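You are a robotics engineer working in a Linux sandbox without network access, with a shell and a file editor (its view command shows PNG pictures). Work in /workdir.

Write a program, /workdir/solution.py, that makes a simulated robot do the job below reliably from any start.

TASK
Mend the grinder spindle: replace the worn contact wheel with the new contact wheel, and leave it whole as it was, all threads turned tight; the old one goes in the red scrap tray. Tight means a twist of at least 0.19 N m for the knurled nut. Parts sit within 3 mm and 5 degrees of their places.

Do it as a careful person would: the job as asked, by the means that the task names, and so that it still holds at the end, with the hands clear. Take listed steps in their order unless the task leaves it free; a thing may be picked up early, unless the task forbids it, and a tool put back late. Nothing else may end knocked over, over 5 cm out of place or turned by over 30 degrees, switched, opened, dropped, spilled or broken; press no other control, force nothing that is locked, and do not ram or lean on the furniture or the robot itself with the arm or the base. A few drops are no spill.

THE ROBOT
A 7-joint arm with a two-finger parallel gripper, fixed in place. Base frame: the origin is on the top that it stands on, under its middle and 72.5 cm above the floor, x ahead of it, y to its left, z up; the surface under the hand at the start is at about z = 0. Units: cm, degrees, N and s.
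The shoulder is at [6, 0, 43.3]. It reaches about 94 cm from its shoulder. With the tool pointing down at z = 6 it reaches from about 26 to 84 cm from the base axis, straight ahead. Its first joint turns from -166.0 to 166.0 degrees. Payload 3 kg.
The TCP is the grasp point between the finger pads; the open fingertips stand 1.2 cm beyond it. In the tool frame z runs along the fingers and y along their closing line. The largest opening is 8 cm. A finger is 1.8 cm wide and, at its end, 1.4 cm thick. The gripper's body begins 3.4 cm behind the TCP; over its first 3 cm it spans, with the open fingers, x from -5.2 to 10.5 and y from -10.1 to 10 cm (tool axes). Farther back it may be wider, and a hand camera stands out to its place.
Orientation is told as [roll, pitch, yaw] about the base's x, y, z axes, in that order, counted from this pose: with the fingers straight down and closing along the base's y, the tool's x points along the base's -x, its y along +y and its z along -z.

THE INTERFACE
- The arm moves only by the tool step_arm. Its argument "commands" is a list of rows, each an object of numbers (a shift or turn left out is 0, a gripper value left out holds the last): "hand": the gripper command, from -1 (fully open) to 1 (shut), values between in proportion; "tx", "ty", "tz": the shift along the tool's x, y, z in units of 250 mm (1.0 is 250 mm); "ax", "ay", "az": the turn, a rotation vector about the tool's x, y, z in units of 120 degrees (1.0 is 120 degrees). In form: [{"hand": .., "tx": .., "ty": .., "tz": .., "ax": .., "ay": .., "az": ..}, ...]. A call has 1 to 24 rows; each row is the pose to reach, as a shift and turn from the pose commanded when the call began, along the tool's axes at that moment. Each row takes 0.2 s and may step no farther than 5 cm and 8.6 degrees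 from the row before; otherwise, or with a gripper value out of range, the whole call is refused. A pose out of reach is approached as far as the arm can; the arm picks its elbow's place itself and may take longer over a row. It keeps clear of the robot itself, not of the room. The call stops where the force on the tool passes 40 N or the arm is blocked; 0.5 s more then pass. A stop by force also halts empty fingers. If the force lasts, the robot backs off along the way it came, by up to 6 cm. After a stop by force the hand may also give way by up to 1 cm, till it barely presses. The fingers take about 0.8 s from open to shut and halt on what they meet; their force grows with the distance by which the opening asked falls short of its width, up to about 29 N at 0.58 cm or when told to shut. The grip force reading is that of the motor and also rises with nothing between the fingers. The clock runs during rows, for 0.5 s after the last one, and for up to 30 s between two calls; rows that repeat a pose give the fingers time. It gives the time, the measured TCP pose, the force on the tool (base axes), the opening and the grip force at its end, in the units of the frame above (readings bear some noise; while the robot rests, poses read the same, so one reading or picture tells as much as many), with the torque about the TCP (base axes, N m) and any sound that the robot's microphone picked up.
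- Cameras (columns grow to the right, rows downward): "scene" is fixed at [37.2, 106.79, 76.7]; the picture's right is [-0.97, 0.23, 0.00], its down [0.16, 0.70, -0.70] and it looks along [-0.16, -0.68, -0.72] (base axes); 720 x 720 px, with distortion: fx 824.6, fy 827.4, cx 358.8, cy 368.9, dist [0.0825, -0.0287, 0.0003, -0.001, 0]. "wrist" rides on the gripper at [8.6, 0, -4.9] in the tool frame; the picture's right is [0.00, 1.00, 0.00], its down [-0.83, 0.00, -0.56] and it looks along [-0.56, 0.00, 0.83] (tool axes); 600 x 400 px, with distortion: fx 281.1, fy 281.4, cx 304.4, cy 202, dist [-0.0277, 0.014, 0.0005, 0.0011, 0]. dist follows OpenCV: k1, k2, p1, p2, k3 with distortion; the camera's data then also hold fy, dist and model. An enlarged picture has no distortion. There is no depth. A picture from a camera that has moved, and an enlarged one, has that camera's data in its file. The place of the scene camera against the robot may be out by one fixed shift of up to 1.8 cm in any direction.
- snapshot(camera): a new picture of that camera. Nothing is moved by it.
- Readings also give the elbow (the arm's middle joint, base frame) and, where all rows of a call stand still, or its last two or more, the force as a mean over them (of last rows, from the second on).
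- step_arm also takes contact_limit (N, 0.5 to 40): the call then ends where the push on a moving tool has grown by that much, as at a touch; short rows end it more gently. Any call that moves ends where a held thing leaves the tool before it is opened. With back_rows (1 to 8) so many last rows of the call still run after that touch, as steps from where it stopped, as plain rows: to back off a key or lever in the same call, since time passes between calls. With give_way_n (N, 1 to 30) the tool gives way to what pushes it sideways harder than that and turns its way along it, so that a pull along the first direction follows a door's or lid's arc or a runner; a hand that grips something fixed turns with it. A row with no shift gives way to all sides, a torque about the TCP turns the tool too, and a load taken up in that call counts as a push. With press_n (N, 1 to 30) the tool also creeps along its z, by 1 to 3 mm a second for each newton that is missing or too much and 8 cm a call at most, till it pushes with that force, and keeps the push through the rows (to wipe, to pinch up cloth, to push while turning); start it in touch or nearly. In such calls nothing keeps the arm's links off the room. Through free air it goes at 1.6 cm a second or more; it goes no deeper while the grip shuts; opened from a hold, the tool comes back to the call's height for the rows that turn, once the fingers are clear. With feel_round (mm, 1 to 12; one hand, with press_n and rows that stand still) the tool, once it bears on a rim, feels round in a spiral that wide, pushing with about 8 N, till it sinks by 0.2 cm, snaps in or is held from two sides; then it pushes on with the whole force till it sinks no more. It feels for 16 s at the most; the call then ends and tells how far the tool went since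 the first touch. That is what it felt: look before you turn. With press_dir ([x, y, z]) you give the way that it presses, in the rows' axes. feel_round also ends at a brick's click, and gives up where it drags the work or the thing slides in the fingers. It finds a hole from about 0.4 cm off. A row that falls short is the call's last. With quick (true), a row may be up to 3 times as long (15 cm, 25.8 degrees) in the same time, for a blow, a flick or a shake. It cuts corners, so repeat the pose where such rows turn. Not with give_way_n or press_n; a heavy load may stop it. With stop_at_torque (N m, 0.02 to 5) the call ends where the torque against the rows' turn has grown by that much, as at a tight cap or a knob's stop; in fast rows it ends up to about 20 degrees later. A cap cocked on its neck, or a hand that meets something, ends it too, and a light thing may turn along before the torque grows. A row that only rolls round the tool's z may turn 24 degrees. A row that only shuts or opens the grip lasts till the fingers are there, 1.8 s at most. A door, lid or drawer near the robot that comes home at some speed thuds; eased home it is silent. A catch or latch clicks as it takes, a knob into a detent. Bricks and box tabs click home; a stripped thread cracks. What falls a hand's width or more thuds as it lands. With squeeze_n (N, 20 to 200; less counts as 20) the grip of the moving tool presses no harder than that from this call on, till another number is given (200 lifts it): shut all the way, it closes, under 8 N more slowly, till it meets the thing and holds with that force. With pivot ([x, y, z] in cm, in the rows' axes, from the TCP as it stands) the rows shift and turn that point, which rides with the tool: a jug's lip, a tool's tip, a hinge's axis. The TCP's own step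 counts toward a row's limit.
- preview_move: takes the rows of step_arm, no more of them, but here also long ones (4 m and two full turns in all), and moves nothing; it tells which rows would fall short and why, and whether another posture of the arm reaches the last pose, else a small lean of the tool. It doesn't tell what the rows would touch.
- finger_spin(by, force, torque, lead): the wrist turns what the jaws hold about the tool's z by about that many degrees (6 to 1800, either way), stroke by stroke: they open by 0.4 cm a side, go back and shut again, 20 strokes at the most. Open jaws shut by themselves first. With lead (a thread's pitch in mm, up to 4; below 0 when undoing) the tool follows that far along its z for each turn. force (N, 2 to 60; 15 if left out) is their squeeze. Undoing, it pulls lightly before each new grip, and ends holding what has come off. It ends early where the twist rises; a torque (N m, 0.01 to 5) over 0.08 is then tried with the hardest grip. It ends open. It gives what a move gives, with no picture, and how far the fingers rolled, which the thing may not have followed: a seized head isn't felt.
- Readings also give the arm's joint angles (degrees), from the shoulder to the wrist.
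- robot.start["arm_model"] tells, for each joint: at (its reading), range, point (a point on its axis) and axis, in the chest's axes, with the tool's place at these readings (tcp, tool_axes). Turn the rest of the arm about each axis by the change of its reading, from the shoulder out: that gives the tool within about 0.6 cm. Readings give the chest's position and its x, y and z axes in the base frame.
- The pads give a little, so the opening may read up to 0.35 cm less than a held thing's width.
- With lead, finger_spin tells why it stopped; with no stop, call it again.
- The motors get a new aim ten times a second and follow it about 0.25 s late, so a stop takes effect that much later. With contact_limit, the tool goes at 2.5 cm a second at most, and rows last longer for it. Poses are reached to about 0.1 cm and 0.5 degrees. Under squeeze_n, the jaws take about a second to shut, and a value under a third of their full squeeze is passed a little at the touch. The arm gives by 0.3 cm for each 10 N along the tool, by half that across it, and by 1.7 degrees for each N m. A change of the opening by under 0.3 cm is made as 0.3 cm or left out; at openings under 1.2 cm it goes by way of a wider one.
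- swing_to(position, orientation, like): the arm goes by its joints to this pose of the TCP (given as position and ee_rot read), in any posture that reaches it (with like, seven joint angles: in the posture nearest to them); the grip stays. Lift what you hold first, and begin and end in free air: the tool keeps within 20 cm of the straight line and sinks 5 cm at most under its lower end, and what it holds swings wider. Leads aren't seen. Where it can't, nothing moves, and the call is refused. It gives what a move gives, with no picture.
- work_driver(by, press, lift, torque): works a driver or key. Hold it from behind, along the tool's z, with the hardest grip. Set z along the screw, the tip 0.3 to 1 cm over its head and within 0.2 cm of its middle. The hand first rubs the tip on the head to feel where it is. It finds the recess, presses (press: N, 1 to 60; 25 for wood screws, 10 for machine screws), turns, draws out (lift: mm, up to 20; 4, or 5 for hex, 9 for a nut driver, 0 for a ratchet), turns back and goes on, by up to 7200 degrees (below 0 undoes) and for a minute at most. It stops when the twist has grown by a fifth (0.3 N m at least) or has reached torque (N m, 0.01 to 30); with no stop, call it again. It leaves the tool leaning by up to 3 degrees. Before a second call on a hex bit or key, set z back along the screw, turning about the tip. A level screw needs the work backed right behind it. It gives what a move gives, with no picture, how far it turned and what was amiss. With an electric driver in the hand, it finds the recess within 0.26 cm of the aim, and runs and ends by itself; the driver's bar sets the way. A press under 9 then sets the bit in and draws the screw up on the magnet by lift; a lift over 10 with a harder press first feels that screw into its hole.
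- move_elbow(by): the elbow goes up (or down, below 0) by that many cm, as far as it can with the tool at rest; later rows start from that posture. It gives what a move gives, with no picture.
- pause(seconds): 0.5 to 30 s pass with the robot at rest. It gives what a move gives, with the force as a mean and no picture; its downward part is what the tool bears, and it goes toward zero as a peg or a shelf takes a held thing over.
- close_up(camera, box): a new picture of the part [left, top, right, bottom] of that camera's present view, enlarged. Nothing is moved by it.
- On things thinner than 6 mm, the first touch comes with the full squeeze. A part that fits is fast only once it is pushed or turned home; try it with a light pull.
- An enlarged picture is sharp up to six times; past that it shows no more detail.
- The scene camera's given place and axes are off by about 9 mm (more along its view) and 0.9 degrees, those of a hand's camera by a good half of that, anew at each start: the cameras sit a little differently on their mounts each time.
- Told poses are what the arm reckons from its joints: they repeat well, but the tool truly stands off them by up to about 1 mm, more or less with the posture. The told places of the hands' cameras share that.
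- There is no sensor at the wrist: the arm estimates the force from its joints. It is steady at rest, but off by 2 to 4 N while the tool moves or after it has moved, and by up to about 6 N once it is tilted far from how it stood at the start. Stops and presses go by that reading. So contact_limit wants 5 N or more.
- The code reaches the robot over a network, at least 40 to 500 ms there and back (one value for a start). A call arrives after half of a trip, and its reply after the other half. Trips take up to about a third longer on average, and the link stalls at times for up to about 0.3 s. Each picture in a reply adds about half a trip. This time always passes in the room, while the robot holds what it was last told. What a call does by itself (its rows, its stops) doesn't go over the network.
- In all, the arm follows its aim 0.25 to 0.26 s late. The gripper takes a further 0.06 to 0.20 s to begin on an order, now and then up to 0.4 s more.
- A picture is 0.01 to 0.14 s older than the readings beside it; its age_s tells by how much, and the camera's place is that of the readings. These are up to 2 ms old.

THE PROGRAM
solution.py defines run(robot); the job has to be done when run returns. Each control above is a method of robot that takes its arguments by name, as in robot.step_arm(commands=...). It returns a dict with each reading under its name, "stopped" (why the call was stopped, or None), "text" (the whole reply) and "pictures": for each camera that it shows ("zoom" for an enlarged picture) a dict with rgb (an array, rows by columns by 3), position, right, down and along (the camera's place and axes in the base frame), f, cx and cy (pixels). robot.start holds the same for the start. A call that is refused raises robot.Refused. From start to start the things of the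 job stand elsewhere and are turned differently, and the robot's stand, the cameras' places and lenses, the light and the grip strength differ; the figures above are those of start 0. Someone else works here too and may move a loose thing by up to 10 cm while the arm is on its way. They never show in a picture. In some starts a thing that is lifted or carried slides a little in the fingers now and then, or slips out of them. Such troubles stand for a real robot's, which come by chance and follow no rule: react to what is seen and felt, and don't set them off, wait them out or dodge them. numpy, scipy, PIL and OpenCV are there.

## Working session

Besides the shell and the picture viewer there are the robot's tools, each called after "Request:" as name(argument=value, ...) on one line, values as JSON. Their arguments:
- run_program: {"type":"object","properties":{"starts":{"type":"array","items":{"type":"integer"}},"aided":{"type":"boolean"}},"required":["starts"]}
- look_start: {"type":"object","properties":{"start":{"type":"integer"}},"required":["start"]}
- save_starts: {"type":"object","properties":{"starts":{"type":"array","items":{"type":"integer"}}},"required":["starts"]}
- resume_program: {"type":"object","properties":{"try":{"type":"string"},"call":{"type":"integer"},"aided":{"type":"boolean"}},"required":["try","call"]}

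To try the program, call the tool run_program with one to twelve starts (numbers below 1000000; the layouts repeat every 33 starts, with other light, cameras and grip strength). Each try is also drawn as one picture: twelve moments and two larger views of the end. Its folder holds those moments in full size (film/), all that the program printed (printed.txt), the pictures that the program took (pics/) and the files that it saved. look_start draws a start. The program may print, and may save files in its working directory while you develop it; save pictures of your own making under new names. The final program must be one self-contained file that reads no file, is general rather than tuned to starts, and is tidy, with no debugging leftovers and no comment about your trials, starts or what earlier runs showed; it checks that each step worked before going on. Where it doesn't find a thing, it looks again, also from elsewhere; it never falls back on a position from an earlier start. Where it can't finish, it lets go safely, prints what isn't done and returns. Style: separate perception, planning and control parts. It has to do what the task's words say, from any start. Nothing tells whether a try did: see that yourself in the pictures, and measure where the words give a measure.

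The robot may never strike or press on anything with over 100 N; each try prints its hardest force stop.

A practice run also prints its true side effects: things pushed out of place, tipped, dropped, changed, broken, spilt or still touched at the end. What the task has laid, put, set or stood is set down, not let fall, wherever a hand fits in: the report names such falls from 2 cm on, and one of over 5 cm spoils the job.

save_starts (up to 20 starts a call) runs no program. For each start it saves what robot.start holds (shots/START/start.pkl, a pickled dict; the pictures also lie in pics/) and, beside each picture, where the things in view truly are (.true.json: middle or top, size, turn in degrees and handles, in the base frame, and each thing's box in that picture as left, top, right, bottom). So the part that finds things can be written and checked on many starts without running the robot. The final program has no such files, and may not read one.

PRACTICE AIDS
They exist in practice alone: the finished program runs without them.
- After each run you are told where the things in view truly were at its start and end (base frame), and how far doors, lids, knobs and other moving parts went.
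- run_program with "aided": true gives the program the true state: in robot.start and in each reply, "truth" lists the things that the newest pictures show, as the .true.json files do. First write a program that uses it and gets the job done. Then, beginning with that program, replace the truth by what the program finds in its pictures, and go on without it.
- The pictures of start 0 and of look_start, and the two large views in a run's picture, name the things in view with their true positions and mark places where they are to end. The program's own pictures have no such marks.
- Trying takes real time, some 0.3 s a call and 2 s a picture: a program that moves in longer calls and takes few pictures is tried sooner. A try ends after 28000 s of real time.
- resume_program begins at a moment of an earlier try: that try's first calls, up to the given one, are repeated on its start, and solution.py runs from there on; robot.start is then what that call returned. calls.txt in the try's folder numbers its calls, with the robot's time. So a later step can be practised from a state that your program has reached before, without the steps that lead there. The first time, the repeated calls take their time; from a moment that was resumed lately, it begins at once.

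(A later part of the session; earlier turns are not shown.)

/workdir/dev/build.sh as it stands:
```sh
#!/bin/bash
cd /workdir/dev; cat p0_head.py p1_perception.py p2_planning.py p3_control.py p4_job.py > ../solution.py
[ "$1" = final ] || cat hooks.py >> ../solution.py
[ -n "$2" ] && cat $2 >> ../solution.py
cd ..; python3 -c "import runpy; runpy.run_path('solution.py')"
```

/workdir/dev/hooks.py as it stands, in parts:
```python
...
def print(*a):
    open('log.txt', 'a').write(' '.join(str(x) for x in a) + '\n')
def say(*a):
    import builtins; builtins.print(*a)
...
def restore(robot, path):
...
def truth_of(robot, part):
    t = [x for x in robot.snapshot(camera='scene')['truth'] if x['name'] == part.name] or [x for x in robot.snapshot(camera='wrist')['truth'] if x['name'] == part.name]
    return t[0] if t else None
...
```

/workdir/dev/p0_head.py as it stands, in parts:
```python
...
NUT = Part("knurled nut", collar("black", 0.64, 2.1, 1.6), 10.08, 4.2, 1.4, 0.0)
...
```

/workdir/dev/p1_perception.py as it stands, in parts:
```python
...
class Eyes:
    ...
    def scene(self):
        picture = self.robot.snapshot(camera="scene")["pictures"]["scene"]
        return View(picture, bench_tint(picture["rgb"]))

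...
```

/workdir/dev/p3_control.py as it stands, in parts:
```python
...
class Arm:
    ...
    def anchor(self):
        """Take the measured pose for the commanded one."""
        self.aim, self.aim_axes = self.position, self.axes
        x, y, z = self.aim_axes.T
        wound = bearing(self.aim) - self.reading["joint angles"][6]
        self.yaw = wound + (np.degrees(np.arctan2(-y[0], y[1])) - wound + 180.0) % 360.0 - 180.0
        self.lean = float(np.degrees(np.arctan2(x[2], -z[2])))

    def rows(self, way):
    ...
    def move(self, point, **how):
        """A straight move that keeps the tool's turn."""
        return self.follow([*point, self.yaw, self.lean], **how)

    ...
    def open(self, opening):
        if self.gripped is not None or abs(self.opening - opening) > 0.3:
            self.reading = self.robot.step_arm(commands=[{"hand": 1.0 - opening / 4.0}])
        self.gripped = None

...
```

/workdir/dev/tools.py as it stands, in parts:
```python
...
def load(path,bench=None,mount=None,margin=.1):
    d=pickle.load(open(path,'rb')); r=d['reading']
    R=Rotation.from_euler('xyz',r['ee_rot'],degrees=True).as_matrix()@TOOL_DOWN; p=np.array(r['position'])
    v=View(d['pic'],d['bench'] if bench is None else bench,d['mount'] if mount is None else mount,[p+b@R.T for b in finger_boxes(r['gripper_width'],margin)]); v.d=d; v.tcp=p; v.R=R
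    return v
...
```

```bash
cd /workdir; cut -c1-260 runs/030_start18/log.txt | head -80
```

```text
   3.5 find_spindle() -> ([ 21.46 -24.75],.) @[ 26.04 -32.34  33.98] w8.01 q0.00 v1
calib rot [ 0.03 -0.08  0.55] shift [-0.39  0.01  0.64] foot [ 21.23 -24.98  -0.07] agree 0.94 n 4
  28.5 seek(new contact wheel,(.,.,.,.,.)) -> [28.06 -8.56] @[ 21.44 -24.74  18.52] w8.01 q0.91 v9 TRUE [28.2, -8.6] z0.0 tilt 0
   tray [ 18.23 -53.98] v 9 [[18.2, -55.0, 0.4]]
  28.5 seek_tray((.,.,.,.,.)) -> [ 18.23 -53.98] @[ 21.44 -24.74  18.52] w8.01 q0.91 v9
--- remove_cap at call 23
  32.9 height_on_spindle(thread cap,12.10) -> 12.06 @[ 21.24 -24.99  17.78] w8.01 q0.96 v10 TRUE [21.2, -25.0] z12.1 tilt 0
   [step_arm 35.4 [21.23, -24.95, 17.1] F[-1.0, 0.3, 1.3] w4.58 roll None  ['out of reach, approached as far as the arm can: row 1 (row 1: joint 4 at its end (1 is at the shoulder); short by 0.5 cm and 0.0 degrees)']]
thread cap: the arm did not get there (out of reach)
  37.0 recover(thread cap) !! the hand finds no room for it
thread cap: the hand finds no room for it
  43.2 height_on_spindle(thread cap,12.10) -> 12.05 @[ 21.21 -24.99  17.77] w4.58 q0.94 v11 TRUE [21.2, -25.0] z12.1 tilt 0
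  43.2 recover(thread cap) -> None @[ 21.21 -24.99  17.77] w4.58 q0.94 v11
  46.2 height_on_spindle(thread cap,12.10) -> 12.06 @[ 21.19 -24.96  17.76] w4.58 q0.96 v12 TRUE [21.2, -25.0] z12.1 tilt 0
   [step_arm 47.3 [21.12, -24.99, 17.07] F[-0.3, 0.2, 0.6] w4.58 roll None  ['out of reach, approached as far as the arm can: row 1 (row 1: joint 4 at its end (1 is at the shoulder); short by 0.5 cm and 0.0 degrees)']]
thread cap: the arm did not get there (out of reach)
  49.0 recover(thread cap) !! the hand finds no room for it
thread cap: the hand finds no room for it
  52.0 recover(thread cap) !! the hand finds no room for it
thread cap: the hand finds no room for it
  55.0 recover(thread cap) !! the hand finds no room for it
thread cap: the hand finds no room for it
Not finished: the thread cap could not be handled.
```

```bash
cd /workdir; python3 -c "
import pickle,json,numpy as np,glob
d=pickle.load(open('shots/18/start.pkl','rb'))
print(d.keys()); print(json.dumps(d['arm_model'],default=str)[:3000])
print(d['text'])
for s in range(33):
    t=json.load(open(glob.glob(f'shots/{s}/pics/*scene.true.json')[0]))
    if s==0: print(json.dumps(t)[:1500])
"

```

```text
dict_keys(['stopped', 'text', 'clock', 'position', 'ee_rot', 'contact_force', 'wrist_torque', 'gripper_width', 'grip_force', 'joint angles', 'elbow', 'chest position', 'chest axes', 'pictures', 'arm_model'])
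{"at": [-58.84, -11.31, -0.27, 132.62, -0.12, 58.7, -59.16], "range": [[-164.0, 164.0], [-99.0, 99.0], [-164.0, 164.0], [6.0, 174.0], [-164.0, 164.0], [-33.0, 179.0], [-209.0, 119.0]], "point": [[6.0, 0.0, 0.0], [6.0, 0.0, 0.0], [2.79, 5.3, 30.99], [6.95, -1.64, 32.61], [26.0, -33.47, 19.7], [26.0, -33.47, 19.7], [30.52, -41.01, 9.0]], "axis": [[0.0, 0.0, 1.0], [0.8557, 0.5174, 0.0], [-0.1015, 0.1678, 0.9806], [0.8581, 0.5134, 0.0009], [0.4391, -0.7329, -0.5197], [0.8576, 0.5144, -0.0008], [-0.0008, -0.0002, -1.0]], "slides": [false, false, false, false, false, false, false], "tcp": [30.51, -41.02, -1.0], "tool_axes": [[-1.0, -0.002, 0.0008], [-0.002, 1.0, -0.0002], [-0.0008, -0.0002, -1.0]]}
clock: 0.0
position: [30.49, -41.02, 42.3]
ee_rot: [0.0, 0.0, 0.1]
contact_force: [0.0, 0.0, 0.0]
wrist_torque: [0.0, 0.0, 0.0]
gripper_width: 8.01
grip_force: 0.1
joint angles: [-58.8, -11.3, -0.3, 132.6, -0.1, 58.7, -59.2]
elbow: [6.9, -1.6, 75.9]
chest position: [-0.01, 0.02, 43.29]
chest axes: [[1.0, 0.0, 0.0], [0.0, 1.0, 0.0], [0.0, 0.0, 1.0]]
{"time_s": 0.0, "things": [{"name": "new contact wheel", "centre": [2.1, 33.2, 2.0], "size": [13.0, 13.0, 4.0], "yaw": -125.0, "tilt": 0, "foot_top_z": [0.0, 4.0], "box": [452, 278, 556, 360]}, {"name": "clamp flange", "centre": [20.3, 43.3, 8.0], "size": [5.2, 5.2, 1.2], "yaw": -135.0, "tilt": 0, "foot_top_z": [7.4, 8.6], "box": [365, 344, 411, 376]}, {"name": "spacer sleeve", "centre": [20.3, 43.3, 9.3], "size": [3.2, 3.2, 1.4], "yaw": -135.0, "tilt": 0, "foot_top_z": [8.6, 10.0], "box": [373, 352, 402, 362]}, {"name": "knurled nut", "centre": [20.3, 43.3, 10.9], "size": [4.2, 4.2, 1.6], "yaw": -135.0, "tilt": 0, "foot_top_z": [10.1, 11.7], "box": [369, 322, 408, 357]}, {"name": "thread cap", "centre": [20.3, 43.3, 13.1], "size": [2.4,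 2.4, 2.0], "yaw": -135.0, "tilt": 0, "foot_top_z": [12.1, 14.1], "box": [377, 312, 400, 338]}, {"name": "worn contact wheel", "centre": [20.3, 43.3, 5.4], "size": [13.0, 13.0, 4.0], "yaw": -135.0, "tilt": 0, "foot_top_z": [3.4, 7.4], "box": [331, 332, 444, 426]}, {"name": "red scrap tray", "top": [43.7, 62.4, 0.4], "size": [18.0, 18.0], "yaw": -135.0}, {"name": "leaflet", "centre": [41.7, 29.8, 13.3], "size": [42.0, 19.3, 26.5], "yaw": -138.0, "tilt": 0, "foot_top_z": [0.0, 26.5], "box": [-14, 74, 355, 503]}]}
```

```bash
cd /workdir; for s in 27 2 21; do echo == $s; grep -n -B4 -A8 "step_arm" runs/030_start$s/log.txt | cut -c1-230 | head -70; done
```

```text
== 27
7-   tray [  8.47 -72.51] v 9 [[8.2, -75.0, 0.4]]
8-  26.2 seek_tray((.,.,.,.,.)) -> [  8.47 -72.51] @[ 11.42 -45.3   18.48] w7.99 q0.91 v9
9---- remove_cap at call 21
10-  28.8 height_on_spindle(thread cap,12.10) -> 12.06 @[ 11.24 -44.97  17.82] w7.99 q1.00 v10 TRUE [11.2, -45.0] z12.1 tilt 0
11:   [step_arm 35.5 [11.21, -44.92, 15.48] F[0.7, -0.3, -1.7] w2.32 roll None  ['heard: pop']]
12-  43.4 is_bare([ 25.22 -53.01],thread cap) -> True @[ 25.3  -52.98   4.1 ] w2.32 q1.00 v11
13-  43.4 held_pose(thread cap) -> ([-0.02  0.01 -1.5 ],0.37) @[ 25.3  -52.98   4.1 ] w2.32 q0.93 v12 TRUE [25.3, -53.0] z2.6 tilt 0
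14-  51.1 set_down(thread cap,0.00) -> [ 25.22 -52.96] @[ 25.27 -52.98  17.85] w4.62 q0.93 v12
15---- remove_nut at call 42
16-  55.3 height_on_spindle(knurled nut,10.08) -> 10.06 @[ 11.28 -44.98  17.83] w4.62 q1.00 v13 TRUE [11.2, -45.0] z10.1 tilt 0
17-   [finger_spin 298.0 [11.2, -44.97, 13.03] F[-0.1, 1.4, -4.0] w4.05 roll -540.0 it has come off its thread and is still held ]
18- 310.0 is_bare([ 29.22 -37.01],knurled nut) -> True @[ 29.19 -36.99   4.14] w4.05 q1.00 v14
19- 310.0 held_pose(knurled nut) -> ([ 0.04 -0.01 -1.34],0.67) @[ 29.19 -36.99   4.14] w4.05 q0.92 v15 TRUE [29.2, -37.0] z2.7 tilt 1
--
39- 414.6 set_down(worn contact wheel,0.40) -> [  7.93 -74.32] @[  7.94 -74.28  17.79] w6.37 q1.00 v25
40-   tray [  7.97 -75.26] v 26 [[8.2, -75.0, 0.4]]
41---- install_new at call 134
42- 423.2 measure(new contact wheel,[ 11.17 -27.95]) -> [ 11.19 -28.02] @[ 11.16 -27.98  12.88] w7.97 q0.99 v27 TRUE [11.1, -28.0] z0.0 tilt 0
43:   [step_arm 437.1 [11.37, -32.76, 7.66] F[4.5, 3.0, -5.0] w4.08 roll None stopped in row 9: the force on the tool passed its limit at 40 N (the  ]
44- 437.1 put_on(new contact wheel) !! the arm did not get there (stopped in row 9: the force on the tool passed its limit at 40 N (the readings are from after the stop); the commanded pose is now the measured one)
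45-new contact wheel: the arm did not get there (stopped in row 9: the force on the tool passed its limit at 40 N (the readings are from after the stop); the commanded pose is now the measured one)
46:   [step_arm 437.9 [11.29, -32.77, 7.6] F[1.8, 0.2, -3.1] w4.08 roll None stopped in row 1: the force on the tool passed its limit at 40 N (the  ]
47- 437.9 recover(new contact wheel) !! the arm did not get there (stopped in row 1: the force on the tool passed its limit at 40 N (the readings are from after the stop); the commanded pose is now the measured one)
48-new contact wheel: the arm did not get there (stopped in row 1: the force on the tool passed its limit at 40 N (the readings are from after the stop); the commanded pose is now the measured one)
49- 445.8 is_bare([ 35.22 -23.01],new contact wheel) -> True @[ 35.24 -23.05   6.03] w4.08 q0.99 v28
50- 445.8 held_pose(new contact wheel) -> ([ 0.06 -0.02 -3.34],-0.01) @[ 35.24 -23.05   6.03] w4.08 q0.96 v29 TRUE [35.3, -23.0] z2.7 tilt 0
51-   [touch [35.21, -23.13, 3.32] F[2.7, 1.1, -3.4] ]
52- 453.1 set_down(new contact wheel,0.00) -> [ 35.27 -23.15] @[ 35.26 -23.09  17.86] w6.37 q0.96 v29
53- 453.1 recover(new contact wheel) -> None @[ 35.26 -23.09  17.86] w6.37 q0.96 v29
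54- 456.9 measure(new contact wheel,[ 35.27 -23.15]) -> [ 35.3  -23.16] @[ 35.26 -23.11  12.83] w7.97 q0.98 v30 TRUE [35.3, -23.1] z0.0 tilt 0
== 2
4-   tray [ 57.49 -46.06] v 9 [[58.8, -47.2, 0.4]]
5-  32.0 seek_tray((.,.,.,.,.)) -> [ 57.49 -46.06] @[ 38.9  -23.45  18.51] w7.99 q0.93 v9
6---- remove_cap at call 26
7-  35.2 height_on_spindle(thread cap,12.10) -> 12.05 @[ 39.71 -23.81  17.75] w7.99 q1.00 v10 TRUE [39.7, -23.9] z12.1 tilt 0
8:   [step_arm 42.7 [39.66, -23.82, 15.39] F[0.4, -2.2, -1.3] w2.31 roll None  ['heard: pop']]
9-  48.6 is_bare([ 53.74 -17.81],thread cap) -> True @[ 53.73 -17.84   4.15] w2.31 q1.00 v11
10-  48.6 held_pose(thread cap) -> ([ 0.01  0.02 -1.5 ],0.24) @[ 53.73 -17.84   4.15] w2.31 q0.93 v12 TRUE [53.7, -17.9] z2.7 tilt 0
11-  56.5 set_down(thread cap,0.00) -> [ 53.69 -17.85] @[ 53.67 -17.88  17.86] w4.59 q0.93 v12
12---- remove_nut at call 45
13-  58.8 height_on_spindle(knurled nut,10.08) -> 9.99 @[ 39.72 -23.83  17.82] w4.59 q0.98 v13 TRUE [39.7, -23.9] z10.1 tilt 0
14-   [finger_spin 362.0 [39.74, -23.83, 13.16] F[-0.1, -1.0, -2.2] w4.09 roll -331.0 the force on the tool passed its limit at 40 N (the readings are from  ]
15-   [finger_spin 437.7 [38.18, -21.41, 13.7] F[-1.5, 3.6, 0.0] w0.66 roll 0.0 the grip shut on nothing ]
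16-   [finger_spin 439.9 [38.17, -21.33, 13.73] F[1.3, -1.6, -1.5] w0.0 roll 0.0 the jaws are shut, and hold nothing ]
== 21
4-   tray [ 61.22 -35.59] v 9 [[62.4, -36.6, 0.4]]
5-  31.3 seek_tray((.,.,.,.,.)) -> [ 61.22 -35.59] @[ 42.71 -14.17  18.51] w8.01 q0.93 v9
6---- remove_cap at call 25
7-  34.8 height_on_spindle(thread cap,12.10) -> 12.06 @[ 43.23 -13.38  17.84] w8.01 q0.96 v10 TRUE [43.3, -13.3] z12.1 tilt 0
8:   [step_arm 42.7 [43.17, -13.3, 15.42] F[-0.1, -0.6, -0.6] w2.34 roll None  ['heard: pop']]
9-  49.6 is_bare([55.22 -3.34],thread cap) -> True @[55.26 -3.32  4.13] w2.34 q0.96 v11
10-  49.6 held_pose(thread cap) -> ([ 0.   -0.06 -1.45],0.08) @[55.26 -3.32  4.13] w2.34 q0.96 v12 TRUE [55.3, -3.3] z2.6 tilt 0
11-   [touch [55.33, -3.33, 1.47] F[-2.1, -0.6, -0.1] ]
12-  58.1 set_down(thread cap,0.00) -> [55.33 -3.39] @[55.18 -3.41 17.79] w4.62 q0.96 v12
13---- remove_nut at call 45
14-  61.2 height_on_spindle(knurled nut,10.08) -> 10.02 @[ 43.19 -13.32  17.8 ] w4.62 q0.99 v13 TRUE [43.3, -13.3] z10.1 tilt 0
15-   [finger_spin 251.7 [43.23, -13.29, 12.84] F[0.4, -0.8, -1.0] w4.06 roll -540.0 it has come off its thread and is still held ]
16- 266.1 is_bare([49.22  4.66],knurled nut) -> True @[49.19  4.7   4.13] w4.06 q0.99 v14
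--
64- 566.1 height_on_spindle(spacer sleeve,8.60) -> 8.59 @[ 43.25 -13.29  17.77] w5.42 q0.97 v38 TRUE [43.3, -13.3] z8.6 tilt 0
65---- install_nut at call 261
66- 574.8 measure(knurled nut,[49.23  4.62]) -> [49.19  4.64] @[49.29  4.68  6.54] w8.01 q0.97 v39 TRUE [49.2, 4.7] z0.0 tilt 0
67- 595.9 held_pose(knurled nut) -> ([-0.05  0.   -1.49],0.53) @[ 43.26 -13.35  15.26] w4.06 q0.97 v40 TRUE [43.3, -13.3] z13.7 tilt 0
68:   [step_arm 603.5 [43.25, -13.31, 12.6] F[-0.8, -1.1, -1.7] w4.03 roll None stopped in row 6: the force on the tool passed its limit at 40 N (the  ]
69- 603.5 put_on(knurled nut) -> None @[ 43.25 -13.31  12.6 ] w4.03 q0.97 v40
70-   [finger_spin 767.1 [43.26, -13.31, 11.61] F[0.9, -1.0, 0.1] w6.16 roll 184.0 the twist at the wrist rose to the torque asked for ]
71-   [finger_spin 780.0 [43.28, -13.33, 11.6] F[-1.6, -1.0, -0.4] w6.16 roll 1.0 the twist at the wrist rose to the torque asked for ]
72- 784.3 height_on_spindle(knurled nut,10.08) -> 10.03 @[ 43.24 -13.34  17.78] w6.16 q0.97 v41 TRUE [43.3, -13.3] z10.1 tilt 0
73---- install_cap at call 300
74- 790.2 measure(thread cap,[55.33 -3.39]) -> [55.3  -3.37] @[55.34 -3.39  5.57] w7.94 q0.99 v42 TRUE [55.4, -3.3] z0.0 tilt 0
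75- 808.0 held_pose(thread cap) -> ([-0.01 -0.05 -1.41],0.20) @[ 43.28 -13.27  15.24] w2.34 q0.92 v43 TRUE [43.4, -13.3] z13.8 tilt 0
76-   [touch [43.18, -13.26, 13.48] F[-0.6, -1.7, -0.8] ['heard: snap']]
```

```bash
cd /workdir; sed -n 14,60p runs/030_start2/log.txt | cut -c1-230; sed -n 40,62p runs/030_start2/calls.txt | cut -c1-260
```

```text
   [finger_spin 362.0 [39.74, -23.83, 13.16] F[-0.1, -1.0, -2.2] w4.09 roll -331.0 the force on the tool passed its limit at 40 N (the readings are from  ]
   [finger_spin 437.7 [38.18, -21.41, 13.7] F[-1.5, 3.6, 0.0] w0.66 roll 0.0 the grip shut on nothing ]
   [finger_spin 439.9 [38.17, -21.33, 13.73] F[1.3, -1.6, -1.5] w0.0 roll 0.0 the jaws are shut, and hold nothing ]
knurled nut: the nut does not come off
 451.1 height_on_spindle(knurled nut,10.08) -> 11.04 @[ 39.79 -23.83  17.81] w6.44 q1.00 v14 TRUE [39.7, -23.9] z11.1 tilt 0
 451.1 recover(knurled nut) -> None @[ 39.79 -23.83  17.81] w6.44 q1.00 v14
 451.1 height_on_spindle(knurled nut,10.08) -> 11.04 @[ 39.79 -23.83  17.81] w6.44 q1.00 v15 TRUE [39.7, -23.9] z11.1 tilt 0
   [finger_spin 471.2 [39.78, -23.76, 12.46] F[0.3, -1.1, -2.4] w4.19 roll -94.0 the force on the tool passed its limit at 40 N (the readings are from  ]
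   [finger_spin 518.6 [39.73, -23.82, 13.2] F[0.2, 0.5, -4.1] w4.09 roll -491.0 it has come off its thread and is still held ]
 534.1 is_bare([47.74 -5.81],knurled nut) -> True @[47.76 -5.76  4.08] w4.06 q1.00 v16
 534.1 held_pose(knurled nut) -> ([-0.08  0.01 -1.65],0.11) @[47.76 -5.76  4.08] w4.06 q0.98 v17 TRUE [47.7, -5.9] z2.5 tilt 1
   [touch [47.72, -5.74, 1.64] F[-1.0, -1.5, -2.5] ]
 542.5 set_down(knurled nut,0.00) -> [47.64 -5.73] @[47.73 -5.75 17.81] w6.37 q0.98 v17
--- remove_sleeve at call 90
 545.7 height_on_spindle(spacer sleeve,8.60) -> 8.57 @[ 39.77 -23.77  17.78] w6.37 q1.00 v18 TRUE [39.7, -23.9] z8.6 tilt 0
 562.2 is_bare([ 61.74 -19.81],spacer sleeve) -> True @[ 61.78 -19.81   4.11] w3.07 q1.00 v19
 562.2 held_pose(spacer sleeve) -> ([-0.01  0.02 -1.46],-0.03) @[ 61.78 -19.81   4.11] w3.07 q1.00 v20 TRUE [61.8, -19.9] z2.7 tilt 0
 570.0 set_down(spacer sleeve,0.00) -> [ 61.8  -19.83] @[ 61.72 -19.72  17.81] w5.38 q1.00 v20
--- remove_flange at call 109
 575.3 height_on_spindle(clamp flange,7.40) -> 7.38 @[ 39.7  -23.7   17.79] w5.38 q0.87 v21 TRUE [39.7, -23.9] z7.4 tilt 0
 594.3 is_bare([57.74 -5.81],clamp flange) -> True @[57.69 -5.82  4.33] w5.02 q0.87 v22
 594.3 held_pose(clamp flange) -> ([-0.01  0.02 -1.7 ],-0.36) @[57.69 -5.82  4.33] w5.02 q0.90 v23 TRUE [57.7, -5.9] z2.7 tilt 0
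 602.4 set_down(clamp flange,0.00) -> [57.72 -5.82] @[57.69 -5.86 17.73] w7.42 q0.90 v23
--- scrap_worn at call 131
   tray [ 58.74 -47.06] v 24 [[58.8, -47.2, 0.4]]
 608.0 seek_tray((.)) -> [ 58.74 -47.06] @[ 47.77 -37.38  33.98] w7.42 q0.90 v24
 612.9 height_on_spindle(worn contact wheel,3.40) -> 3.32 @[ 39.74 -23.83  17.76] w7.42 q0.97 v25 TRUE [39.7, -23.9] z3.4 tilt 0
   tray [ 58.74 -47.56] v 26 [[58.8, -47.2, 0.4]]
 634.5 held_pose(worn contact wheel) -> ([-0.02 -0.   -3.39],0.16) @[ 58.77 -47.06   7.33] w4.12 q0.99 v27 TRUE [58.8, -47.2] z4.0 tilt 0
   [touch [58.79, -47.15, 3.66] F[-0.7, -0.8, -4.9] ]
 644.9 set_down(worn contact wheel,0.40) -> [ 58.77 -47.15] @[ 58.74 -47.07  17.77] w6.44 q0.99 v27
   tray [ 58.99 -47.31] v 28 [[58.8, -47.2, 0.4]]
--- install_new at call 155
 655.0 measure(new contact wheel,[30.94 -6.16]) -> [31.01 -6.21] @[30.95 -6.11 12.86] w7.99 q0.99 v29 TRUE [31.1, -6.3] z0.0 tilt 0
   [touch [31.06, -6.19, 3.72] F[-1.6, -1.8, -2.9] ]
new contact wheel: the arm did not get there (stopped in row 9: the force on the tool changed by as much as was asked; the commanded pose now lies on the row's line, as far along as the tool got)
 671.9 seek(new contact wheel) -> [36.64 -3.69] @[42.87 -9.14 34.01] w6.4 q0.99 v30 TRUE [36.8, -3.7] z0.0 tilt 0
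 671.9 recover(new contact wheel) -> None @[42.87 -9.14 34.01] w6.4 q0.99 v30
 680.9 measure(new contact wheel,[36.64 -3.69]) -> [36.74 -3.64] @[36.6  -3.63 12.79] w7.99 q0.97 v31 TRUE [36.8, -3.7] z0.0 tilt 0
 700.2 held_pose(new contact wheel) -> ([ 0.01  0.   -3.35],0.42) @[ 39.72 -23.83  17.19] w4.19 q0.95 v32 TRUE [39.7, -23.9] z13.9 tilt 0
   [touch [39.66, -23.75, 6.68] F[-2.4, -1.4, -5.6] ]
 710.5 put_on(new contact wheel) -> None @[ 39.66 -23.75   6.68] w4.19 q0.95 v32
 718.8 height_on_spindle(new contact wheel,3.40) -> 3.33 @[ 39.79 -23.84  17.74] w6.37 q0.96 v33 TRUE [39.7, -23.9] z3.4 tilt 0
--- install_flange at call 209
 728.3 measure(clamp flange,[57.72 -5.82]) -> [57.7  -5.81] @[57.65 -5.81  7.28] w7.99 q0.99 v34 TRUE [57.7, -5.9] z0.0 tilt 0
 750.3 held_pose(clamp flange) -> ([ 0.01 -0.01 -1.69],-0.94) @[ 39.75 -23.78  15.43] w5.02 q0.92 v35 TRUE [39.8, -23.9] z13.8 tilt 0
   [touch [39.74, -23.78, 9.03] F[-2.1, -1.6, -1.4] ]
40 49.1 s close_up
41 50.0 s step_arm
42 51.7 s step_arm
43 52.7 s step_arm
44 54.4 s step_arm
45 56.5 s step_arm
46 56.6 s preview_move
47 58.8 s step_arm
48 58.9 s close_up
49 60.2 s step_arm
50 61.6 s step_arm
51 63.8 s step_arm
52 65.0 s step_arm
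53 126.8 s finger_spin
54 189.3 s finger_spin
55 253.1 s finger_spin
56 326.8 s finger_spin
57 362.0 s finger_spin
58 434.2 s finger_spin
59 437.7 s finger_spin
60 439.9 s finger_spin
61 441.3 s step_arm
62 443.0 s step_arm
```

```bash
cd /workdir; sed -n 130,160p runs/030_start27/calls.txt | cut -c1-200; python3 - <<'E'
import pickle,json,numpy as np,glob
for s in range(33):
    d=pickle.load(open(f'shots/{s}/start.pkl','rb'))
    th={}
    for f in glob.glob(f'shots/{s}/pics/*.true.json'):
        for t in json.load(open(f))['things']: th[t['name']]=t
    sp=np.array(th['worn contact wheel']['centre'][:2]) if 'worn contact wheel' in th else None
    nw=np.array(th['new contact wheel']['centre'][:2]) if 'new contact wheel' in th else None
    print(s, sp, None if sp is None else round(np.linalg.norm(sp-[6,0]),1), nw, None if nw is None else round(np.linalg.norm(nw-[6,0]),1), th.get('red scrap tray',{}).get('top'), d['chest position'])
E
```

```text
130 410.3 s step_arm
131 411.3 s step_arm
132 412.8 s step_arm
133 414.6 s step_arm
134 414.6 s snapshot
135 414.9 s preview_move
136 415.9 s step_arm
137 419.6 s step_arm
138 421.0 s step_arm
139 421.7 s step_arm
140 422.5 s step_arm
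141 423.2 s step_arm
142 423.3 s close_up
143 424.1 s step_arm
144 424.9 s step_arm
145 425.6 s step_arm
146 426.4 s step_arm
147 427.5 s step_arm
148 429.3 s step_arm
149 431.6 s step_arm
150 433.3 s step_arm
151 433.3 s preview_move
152 434.9 s step_arm
153 437.1 s step_arm
154 437.2 s preview_move
155 437.9 s step_arm
156 437.9 s preview_move
157 441.1 s step_arm
158 444.3 s step_arm
159 445.0 s step_arm
160 445.8 s step_arm
0 [20.3 43.3] 45.6 [ 2.1 33.2] 33.4 [43.7, 62.4, 0.4] [-0.0, 0.01, 43.29]
1 [20.4 43.3] 45.6 [ 3.4 36.9] 37.0 [43.7, 62.4, 0.4] [-0.0, -0.01, 43.29]
2 [ 39.7 -23.9] 41.3 [31.1 -6.3] 25.9 [58.8, -47.2, 0.4] [0.01, -0.01, 43.3]
3 [34.5 29.1] 40.7 [22.4 11.5] 20.0 [57.8, 48.2, 0.4] [-0.01, -0.0, 43.31]
4 [27.4 36.2] 42.1 [16.3 22.4] 24.7 [50.7, 55.3, 0.4] [0.02, -0.01, 43.29]
5 [41.6 22.1] 41.9 [29.  8.] 24.4 [64.9, 41.2, 0.4] [0.01, 0.01, 43.31]
6 [46.8 -9.8] 42.0 [44.2  8.6] 39.2 [65.9, -33.1, 0.4] [-0.01, 0.0, 43.3]
7 [ 11.2 -35. ] 35.4 [ 19.1 -18.5] 22.7 None [-0.01, -0.0, 43.3]
8 [ 43.3 -13.3] 39.6 [23.  -6.5] 18.2 [62.4, -36.6, 0.4] [0.0, 0.01, 43.3]
9 [45.  16.2] 42.2 [27.6  7.6] 22.9 [75.0, 13.2, 0.4] [-0.02, -0.03, 43.29]
10 [45.   6.2] 39.5 [25.3  5.9] 20.2 [75.0, 3.2, 0.4] [0.01, 0.0, 43.31]
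11 [ 46.8 -16.8] 44.1 [37.9  2.9] 32.0 [65.9, -40.2, 0.4] [0.01, -0.01, 43.29]
12 [45.  11.2] 40.6 [25.5 12.3] 23.1 [75.0, 8.2, 0.4] [0.01, 0.01, 43.3]
13 [20.3 43.3] 45.6 [ 5.5 33.5] 33.5 [43.7, 62.4, 0.4] [0.0, -0.01, 43.3]
14 [41.6 22.1] 41.9 [22.  13.3] 20.8 [64.9, 41.2, 0.4] [0.02, -0.02, 43.3]
15 [41.6 22.1] 41.9 [33.9  1.3] 27.9 [64.9, 41.2, 0.4] [-0.02, 0.01, 43.29]
16 [34.5 29.1] 40.7 [26.9  7.7] 22.3 [57.8, 48.2, 0.4] [-0.0, 0.0, 43.29]
17 [ 36.2 -13.3] 33.0 [28.   6.1] 22.8 [55.3, -36.6, 0.4] [-0.01, -0.01, 43.29]
18 [ 21.2 -25. ] 29.3 [28.2 -8.6] 23.8 [18.2, -55.0, 0.4] [-0.01, 0.02, 43.29]
19 [ 43.3 -13.3] 39.6 [24.7 -5.5] 19.5 [62.4, -36.6, 0.4] [-0.0, 0.0, 43.31]
20 [45.  16.2] 42.2 [28.2 11.4] 25.0 None [-0.01, -0.01, 43.31]
21 [ 43.3 -13.3] 39.6 [30.   2.9] 24.2 [62.4, -36.6, 0.4] [0.0, -0.0, 43.29]
22 [34.5 29.1] 40.7 [26.4  8. ] 21.9 None [0.01, 0.01, 43.32]
23 [ 39.7 -23.9] 41.3 [34.4 -3.9] 28.7 [58.8, -47.2, 0.4] [0.01, 0.01, 43.3]
24 [20.4 43.3] 45.6 [ 6.  33.9] 33.9 None [0.02, 0.0, 43.3]
25 [34.5 29.1] 40.7 [27.1 10.1] 23.4 [57.8, 48.2, 0.4] [0.0, -0.0, 43.31]
26 [41.6 22.1] 41.9 [28.9  4.1] 23.3 [64.9, 41.2, 0.4] [0.01, 0.02, 43.32]
27 [ 11.2 -45. ] 45.3 [ 11.1 -28. ] 28.5 [8.2, -75.0, 0.4] [-0.0, -0.01, 43.3]
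28 [ 36.2 -27.4] 40.8 [ 18.6 -20.8] 24.3 [55.3, -50.8, 0.4] [0.0, 0.01, 43.3]
29 [ 39.7 -16.8] 37.7 [32.8  1.2] 26.8 None [0.01, 0.01, 43.3]
30 [45.  16.2] 42.2 [26.2 12.7] 23.9 None [0.0, 0.0, 43.3]
31 [41.6 22.1] 41.9 [24.8  9.6] 21.1 [64.9, 41.2, 0.4] [0.01, -0.0, 43.31]
32 [ 36.2 -20.4] 36.4 [ 15.1 -15.6] 18.1 [55.3, -43.7, 0.4] [0.01, 0.02, 43.29]
```

```bash
cd /workdir; cat > dev/x_undo.py <<'E'
def run(robot):
    job = restore(robot, '/workdir/runs/030_start2/state_remove_nut.st')
    arm = job.arm
    for k in range(14):
        r = robot.finger_spin(by=-360, lead=-1.75)
        t = truth_of(robot, NUT)
        say(k, r['clock'], r['position'], r['gripper_width'], r['contact_force'], r.get('fingers rolled'), r['stopped'], r['joint angles'], t and (t['centre'], t['yaw'], t['tilt']))
        if k == 0: say(r['text'])
        if 'come off' in r['text'] or 'passed its limit' in r['text']: say(r['text']); break
E
dev/build.sh dev x_undo.py; ls runs/030_start2 | head -20; cat runs/030_start2/printed.txt | tail
```

```text
calls.txt
film
film.png
log.txt
pics
printed.txt
solution.py
state_install_cap.st
state_install_flange.st
state_install_new.st
state_install_nut.st
state_install_sleeve.st
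state_remove_cap.st
state_remove_flange.st
state_remove_nut.st
state_remove_sleeve.st
state_scrap_worn.st
v001.pkl
v002.pkl
v003.pkl
```

Request:
resume_program(try="030_start2", call=52, aided=true)

```text
start 2: the program ran to its end; ended at 296 s after 16 calls; force stops 1, the hardest at 40 N; side effects: spindle nut is still touched; picture: runs/031_start2/film.png
truly, at the start (base frame, cm): new contact wheel middle [31.1, -6.3, 2.0], turned 107.0 degrees; clamp flange middle [39.7, -23.9, 8.0], turned 135.0 degrees; spacer sleeve middle [39.7, -23.9, 9.3], turned 135.0 degrees; knurled nut middle [39.7, -23.9, 10.9], turned 135.0 degrees; thread cap middle [39.7, -23.9, 13.1], turned 135.0 degrees; worn contact wheel middle [39.7, -23.9, 5.4], turned 135.0 degrees; red scrap tray top [58.8, -47.2, 0.4], turned 135.0 degrees; leaflet middle [13.0, -41.4, 13.3], turned 122.0 degrees
truly, at the end (base frame, cm): new contact wheel middle [31.1, -6.3, 2.0], turned 107.0 degrees; clamp flange middle [39.7, -23.9, 8.0], turned 135.0 degrees; spacer sleeve middle [39.7, -23.9, 9.3], turned 135.0 degrees; knurled nut middle [39.7, -23.9, 11.9], turned 11.0 degrees; thread cap middle [53.7, -18.0, 1.0], turned 150.0 degrees; worn contact wheel middle [39.7, -23.9, 5.4], turned 135.0 degrees; red scrap tray top [58.8, -47.2, 0.4], turned 135.0 degrees; leaflet middle [13.0, -41.4, 13.3], turned 122.0 degrees; red scrap tray middle [58.8, -47.2, 1.5], turned 135.0 degrees
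0 100.0 [39.73, -23.77, 11.44] 6.24 [-0.1, -0.7, -1.3] -360.0 None [-73.3, 27.6, 27.7, 146.1, -53.7, 15.7, -140.1] ([39.7, -23.9, 11.0], 129.0, 0)
clock: 100.0
position: [39.73, -23.77, 11.44]
ee_rot: [0.1, -0.3, 144.5]
contact_force: [-0.1, -0.7, -1.3]
mean force: [-0.06, -0.67, -1.32]
wrist_torque: [0.06, -0.01, -0.01]
gripper_width: 6.24
grip_force: 0.0
joint angles: [-73.3, 27.6, 27.7, 146.1, -53.7, 15.7, -140.1]
elbow: [15.69, -19.12, 67.9]
chest position: [0.01, -0.01, 43.3]
chest axes: [[1.0, 0.0, 0.0], [0.0, 1.0, 0.0], [0.0, 0.0, 1.0]]
fingers rolled: -360.0
strokes: 4
1 134.7 [39.73, -23.81, 11.7] 6.14 [0.4, -1.3, -2.3] -360.0 None [-70.2, 26.1, 25.3, 146.7, -50.4, 14.7, -142.5] ([39.7, -23.9, 11.2], 130.0, 0)
2 169.5 [39.77, -23.81, 11.94] 6.14 [0.3, 0.6, -1.0] -360.0 None [-69.5, 25.5, 24.8, 147.1, -48.3, 14.3, -145.2] ([39.7, -23.9, 11.4], 131.0, 0)
3 204.6 [39.75, -23.79, 12.15] 6.14 [0.5, -1.2, -2.6] -360.0 None [-68.7, 24.8, 24.2, 147.6, -46.9, 13.8, -146.1] ([39.7, -23.9, 11.6], 131.0, 0)
4 239.3 [39.79, -23.84, 12.37] 6.14 [0.7, -2.3, -1.5] -360.0 None [-68.3, 24.3, 23.7, 148.0, -46.7, 13.0, -146.1] ([39.7, -23.9, 11.7], 130.0, 0)
5 274.4 [39.74, -23.82, 12.62] 6.14 [0.9, -1.5, -2.7] -360.0 None [-69.7, 24.0, 25.0, 148.3, -45.6, 13.0, -147.4] ([39.7, -23.9, 11.9], 131.0, 0)
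6 295.4 [39.83, -23.81, 12.73] 4.06 [-1.5, -1.9, -2.1] -240.0 the force on the tool passed its limit at 40 N (the readings are from after the stop); the commanded pose is now the measured one [-82.4, 27.6, 36.1, 146.6, -56.5, 18.2, -200.3] ([39.7, -23.9, 11.9], 11.0, 0)
clock: 295.4
position: [39.83, -23.81, 12.73]
ee_rot: [0.0, 0.7, -154.2]
contact_force: [-1.5, -1.9, -2.1]
wrist_torque: [0.13, -0.07, 0.02]
gripper_width: 4.06
grip_force: 18.5
joint angles: [-82.4, 27.6, 36.1, 146.6, -56.5, 18.2, -200.3]
elbow: [13.49, -19.71, 68.2]
chest position: [0.01, -0.01, 43.3]
chest axes: [[1.0, 0.0, 0.0], [0.0, 1.0, 0.0], [0.0, 0.0, 1.0]]
stops so far: 1, the hardest at 40 N
stopped: the force on the tool passed its limit at 40 N (the readings are from after the stop); the commanded pose is now the measured one
fingers rolled: -240.0
strokes: 2
```

```bash
cd /workdir; cat > dev/x_near.py <<'E'
def run(robot):
    job = restore(robot, '/workdir/runs/030_start18/state_remove_cap.st')
    arm = job.arm
    def show(tag): say(tag, arm.position, arm.reading['ee_rot'], arm.reading['joint angles'], arm.reading['elbow'], [l[:200] for l in arm.reading['text'].split('\n') if 'reach' in l or 'elbow' in l and 'went' in l])
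    show('start')
    for z in (17.8, 16.6, 15.5, 13.5, 11.3, 10.0):
        say(z, robot.preview_move(commands=arm.rows([[*job.spindle, z, arm.yaw, 0]]))['text'][:400])
    arm.open(8.0)
    for z in (17.8, 17.0, 16.3):
        arm.move([*job.spindle, z]); show(z)
    arm.move([*job.spindle, 17.8]); show('up')
    arm.reading = robot.move_elbow(by=-3); arm.anchor(); show('elbow-3'); say(arm.reading['text'])
    for z in (17.0, 16.3, 15.0, 13.5, 17.8, 20, 17.8):
        arm.move([*job.spindle, z]); show(z)
    arm.reading = robot.move_elbow(by=6); arm.anchor(); show('elbow+6')
    for z in (17.0, 16.3, 15.0, 13.5, 17.8, 20, 17.8):
        arm.move([*job.spindle, z]); show(z)
E
dev/build.sh dev x_near.py
```

```text
(no output)
```

Request:
resume_program(try="030_start18", call=23, aided=true)

```text
start 18: the program ran to its end; ended at 50 s after 28 calls; force stops 0; side effects: none; picture: runs/032_start18/film.png
truly, at the start (base frame, cm): new contact wheel middle [28.2, -8.6, 2.0], turned 92.0 degrees; clamp flange middle [21.2, -25.0, 8.0], turned 90.0 degrees; spacer sleeve middle [21.2, -25.0, 9.3], turned 90.0 degrees; knurled nut middle [21.2, -25.0, 10.9], turned 90.0 degrees; thread cap middle [21.2, -25.0, 13.1], turned 90.0 degrees; worn contact wheel middle [21.2, -25.0, 5.4], turned 90.0 degrees; red scrap tray top [18.2, -55.0, 0.4], turned 90.0 degrees
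truly, at the end (base frame, cm): new contact wheel middle [28.2, -8.6, 2.0], turned 92.0 degrees; clamp flange middle [21.2, -25.0, 8.0], turned 90.0 degrees; spacer sleeve middle [21.2, -25.0, 9.3], turned 90.0 degrees; knurled nut middle [21.2, -25.0, 10.9], turned 90.0 degrees; thread cap middle [21.2, -25.0, 13.1], turned 90.0 degrees; worn contact wheel middle [21.2, -25.0, 5.4], turned 90.0 degrees; red scrap tray top [18.2, -55.0, 0.4], turned 90.0 degrees; leaflet middle [-5.9, -39.5, 13.3], turned 91.0 degrees; red scrap tray middle [18.2, -55.0, 1.5], turned 90.0 degrees
far as the arm can: row 1 (row 1: joint 4 at its end (1 is at the shoulder); short by 0.7 cm and 0.0 degrees)']
15.0 [ 21.19 -24.91  16.85] [0.0, 0.1, -58.1] [30.8, -0.9, -92.3, 174.0, -9.2, 6.2, 5.7] [9.51, -7.51, 74.89] ['out of reach, approached as far as the arm can: row 1 (row 1: joint 4 at its end (1 is at the shoulder); short by 1.8 cm and 0.0 degrees)']
13.5 [ 21.22 -24.91  16.78] [0.0, 0.1, -58.1] [39.4, -2.1, -103.9, 173.5, -18.8, 6.4, 12.3] [8.69, -8.2, 74.79] ['out of reach, approached as far as the arm can: row 1 (row 1: joint 4 at its end (1 is at the shoulder); short by 3.2 cm and 0.0 degrees)']
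17.8 [ 21.2  -24.88  16.85] [-0.1, 0.1, -58.1] [33.2, -2.1, -97.9, 173.6, -19.6, 6.6, 12.9] [8.61, -8.06, 74.81] ['out of reach, approached as far as the arm can: row 1 (row 1: joint 4 at its end (1 is at the shoulder); short by 0.9 cm and 0.0 degrees)']
20 [ 21.22 -24.88  17.07] [0.0, 0.1, -58.1] [20.6, -2.9, -86.5, 173.4, -23.4, 7.5, 15.4] [7.9, -8.11, 74.92] ['out of reach, approached as far as the arm can: row 1 (row 1: joint 4 at its end (1 is at the shoulder); short by 2.9 cm and 0.0 degrees)']
17.8 [ 21.16 -24.98  17.81] [-0.2, 0.1, -58.1] [6.3, -6.6, -76.1, 172.5, -36.3, 11.3, 24.1] [5.19, -8.12, 74.88] []
elbow+6 [ 21.17 -24.98  17.82] [-0.1, 0.1, -58.1] [6.5, -6.7, -76.4, 172.5, -36.1, 11.3, 23.9] [5.19, -8.19, 74.92] ['out of reach, approached as far as the arm can: row 1']
17.0 [ 21.26 -25.04  16.99] [0.2, 0.2, -58.1] [24.7, -2.5, -89.4, 173.4, -18.5, 7.3, 11.8] [8.31, -7.98, 74.9] []
16.3 [ 21.28 -24.97  16.87] [0.1, 0.2, -58.1] [32.6, -1.6, -95.4, 173.6, -13.2, 6.6, 8.4] [8.97, -7.79, 74.89] ['out of reach, approached as far as the arm can: row 1 (row 1: joint 4 at its end (1 is at the shoulder); short by 0.6 cm and 0.0 degrees)']
15.0 [ 21.24 -24.99  16.78] [0.1, 0.2, -58.2] [42.7, -1.6, -105.8, 173.6, -14.1, 6.3, 9.1] [9.12, -7.99, 74.81] ['out of reach, approached as far as the arm can: row 1 (row 1: joint 4 at its end (1 is at the shoulder); short by 1.8 cm and 0.0 degrees)']
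13.5 [ 21.36 -25.07  16.76] [0.3, -0.3, -58.2] [48.7, -2.2, -112.8, 173.4, -16.9, 5.7, 10.9] [8.8, -8.32, 74.8] []
17.8 [ 21.29 -24.94  17.78] [0.1, -0.2, -58.2] [66.5, 4.6, -116.7, 173.5, 26.7, 9.3, -18.5] [12.28, -4.01, 75.07] []
20 [ 21.23 -24.97  19.97] [0.0, -0.1, -58.2] [76.1, 13.8, -122.2, 173.0, 39.7, 18.5, -26.8] [13.6, 1.49, 74.98] []
17.8 [ 21.25 -24.97  17.84] [-0.2, 0.0, -58.2] [64.9, 5.3, -114.5, 173.3, 27.7, 10.0, -18.9] [12.62, -3.61, 75.09] []
```

```bash
cd /workdir; cut -c1-330 runs/032_start18/printed.txt | head -48
```

```text
start [ 21.4  -24.8   18.52] [0.1, 0.1, -58.1] [-1.7, -9.4, -68.7, 172.6, -38.6, 13.9, 25.8] [3.6, -7.61, 75.0] []
17.8 every row is in reach
16.6 would fall short: row 1 (row 1: joint 4 at its end (1 is at the shoulder); short by 0.4 cm and 0.0 degrees; another posture of the arm reaches the last pose)
15.5 would fall short: row 1 (row 1: joint 4 at its end (1 is at the shoulder); short by 1.5 cm and 0.0 degrees; another posture of the arm reaches the last pose)
13.5 would fall short: row 1 (row 1: joint 4 at its end (1 is at the shoulder); short by 3.3 cm and 0.0 degrees; another posture of the arm reaches the last pose)
11.3 would fall short: row 1 (row 1: joint 4 at its end (1 is at the shoulder); short by 5.7 cm and 0.0 degrees; another posture of the arm reaches the last pose)
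10.0 would fall short: row 1 (row 1: joint 4 at its end (1 is at the shoulder); short by 7.0 cm and 0.0 degrees; another posture of the arm reaches the last pose)
17.8 [ 21.2  -24.98  17.81] [0.2, 0.1, -58.1] [4.0, -6.2, -73.0, 172.9, -32.5, 10.7, 21.2] [5.59, -7.91, 74.99] []
17.0 [ 21.25 -24.98  17.04] [0.2, 0.1, -58.1] [18.5, -2.0, -81.9, 173.7, -14.6, 7.0, 9.2] [8.72, -7.71, 74.91] []
16.3 [ 21.23 -24.96  16.95] [0.1, 0.1, -58.1] [22.0, -1.2, -83.8, 173.8, -9.9, 6.5, 6.1] [9.3, -7.5, 74.91] ['out of reach, approached as far as the arm can: row 1 (row 1: joint 4 at its end (1 is at the shoulder); short by 0.7 cm and 0.0 degrees)']
up [ 21.28 -25.03  17.82] [-0.3, 0.1, -58.1] [5.8, -6.3, -75.1, 172.5, -35.0, 11.1, 23.4] [5.5, -8.09, 74.9] []
elbow-3 [ 21.28 -25.01  17.82] [-0.1, 0.1, -58.1] [5.9, -6.5, -75.3, 172.6, -34.8, 11.2, 23.1] [5.4, -8.12, 74.92] ['out of reach, approached as far as the arm can: row 1']
clock: 35.1
position: [21.28, -25.01, 17.82]
ee_rot: [-0.1, 0.1, -58.1]
contact_force: [-1.4, 1.5, 0.3]
wrist_torque: [-0.14, -0.19, 0.03]
gripper_width: 8.01
grip_force: 0.1
joint angles: [5.9, -6.5, -75.3, 172.6, -34.8, 11.2, 23.1]
elbow: [5.4, -8.12, 74.92]
out of reach, approached as far as the arm can: row 1
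chest position: [-0.01, 0.02, 43.29]
chest axes: [[1.0, 0.0, 0.0], [0.0, 1.0, 0.0], [0.0, 0.0, 1.0]]
17.0 [ 21.23 -24.94  17.  ] [0.1, 0.1, -58.1] [21.5, -2.2, -85.9, 173.6, -18.1, 6.9, 11.7] [8.4, -7.91, 74.9] []
16.3 [ 21.21 -24.91  16.9 ] [0.0, 0.1, -58.1] [25.8, -1.5, -88.7, 173.8, -13.5, 6.5, 8.6] [9.01, -7.68, 74.89] ['out of reach, approached as far as the arm can: row 1 (row 1: joint 4 at its end (1 is at the shoulder); short by 0.7 cm and 0.0 degrees)']
15.0 [ 21.19 -24.91  16.85] [0.0, 0.1, -58.1] [30.8, -0.9, -92.3, 174.0, -9.2, 6.2, 5.7] [9.51, -7.51, 74.89] ['out of reach, approached as far as the arm can: row 1 (row 1: joint 4 at its end (1 is at the shoulder); short by 1.8 cm and 0.0 degrees)']
13.5 [ 21.22 -24.91  16.78] [0.0, 0.1, -58.1] [39.4, -2.1, -103.9, 173.5, -18.8, 6.4, 12.3] [8.69, -8.2, 74.79] ['out of reach, approached as far as the arm can: row 1 (row 1: joint 4 at its end (1 is at the shoulder); short by 3.2 cm and 0.0 degrees)']
17.8 [ 21.2  -24.88  16.85] [-0.1, 0.1, -58.1] [33.2, -2.1, -97.9, 173.6, -19.6, 6.6, 12.9] [8.61, -8.06, 74.81] ['out of reach, approached as far as the arm can: row 1 (row 1: joint 4 at its end (1 is at the shoulder); short by 0.9 cm and 0.0 degrees)']
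20 [ 21.22 -24.88  17.07] [0.0, 0.1, -58.1] [20.6, -2.9, -86.5, 173.4, -23.4, 7.5, 15.4] [7.9, -8.11, 74.92] ['out of reach, approached as far as the arm can: row 1 (row 1: joint 4 at its end (1 is at the shoulder); short by 2.9 cm and 0.0 degrees)']
17.8 [ 21.16 -24.98  17.81] [-0.2, 0.1, -58.1] [6.3, -6.6, -76.1, 172.5, -36.3, 11.3, 24.1] [5.19, -8.12, 74.88] []
elbow+6 [ 21.17 -24.98  17.82] [-0.1, 0.1, -58.1] [6.5, -6.7, -76.4, 172.5, -36.1, 11.3, 23.9] [5.19, -8.19, 74.92] ['out of reach, approached as far as the arm can: row 1']
17.0 [ 21.26 -25.04  16.99] [0.2, 0.2, -58.1] [24.7, -2.5, -89.4, 173.4, -18.5, 7.3, 11.8] [8.31, -7.98, 74.9] []
16.3 [ 21.28 -24.97  16.87] [0.1, 0.2, -58.1] [32.6, -1.6, -95.4, 173.6, -13.2, 6.6, 8.4] [8.97, -7.79, 74.89] ['out of reach, approached as far as the arm can: row 1 (row 1: joint 4 at its end (1 is at the shoulder); short by 0.6 cm and 0.0 degrees)']
15.0 [ 21.24 -24.99  16.78] [0.1, 0.2, -58.2] [42.7, -1.6, -105.8, 173.6, -14.1, 6.3, 9.1] [9.12, -7.99, 74.81] ['out of reach, approached as far as the arm can: row 1 (row 1: joint 4 at its end (1 is at the shoulder); short by 1.8 cm and 0.0 degrees)']
13.5 [ 21.36 -25.07  16.76] [0.3, -0.3, -58.2] [48.7, -2.2, -112.8, 173.4, -16.9, 5.7, 10.9] [8.8, -8.32, 74.8] []
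17.8 [ 21.29 -24.94  17.78] [0.1, -0.2, -58.2] [66.5, 4.6, -116.7, 173.5, 26.7, 9.3, -18.5] [12.28, -4.01, 75.07] []
20 [ 21.23 -24.97  19.97] [0.0, -0.1, -58.2] [76.1, 13.8, -122.2, 173.0, 39.7, 18.5, -26.8] [13.6, 1.49, 74.98] []
17.8 [ 21.25 -24.97  17.84] [-0.2, 0.0, -58.2] [64.9, 5.3, -114.5, 173.3, 27.7, 10.0, -18.9] [12.62, -3.61, 75.09] []
```

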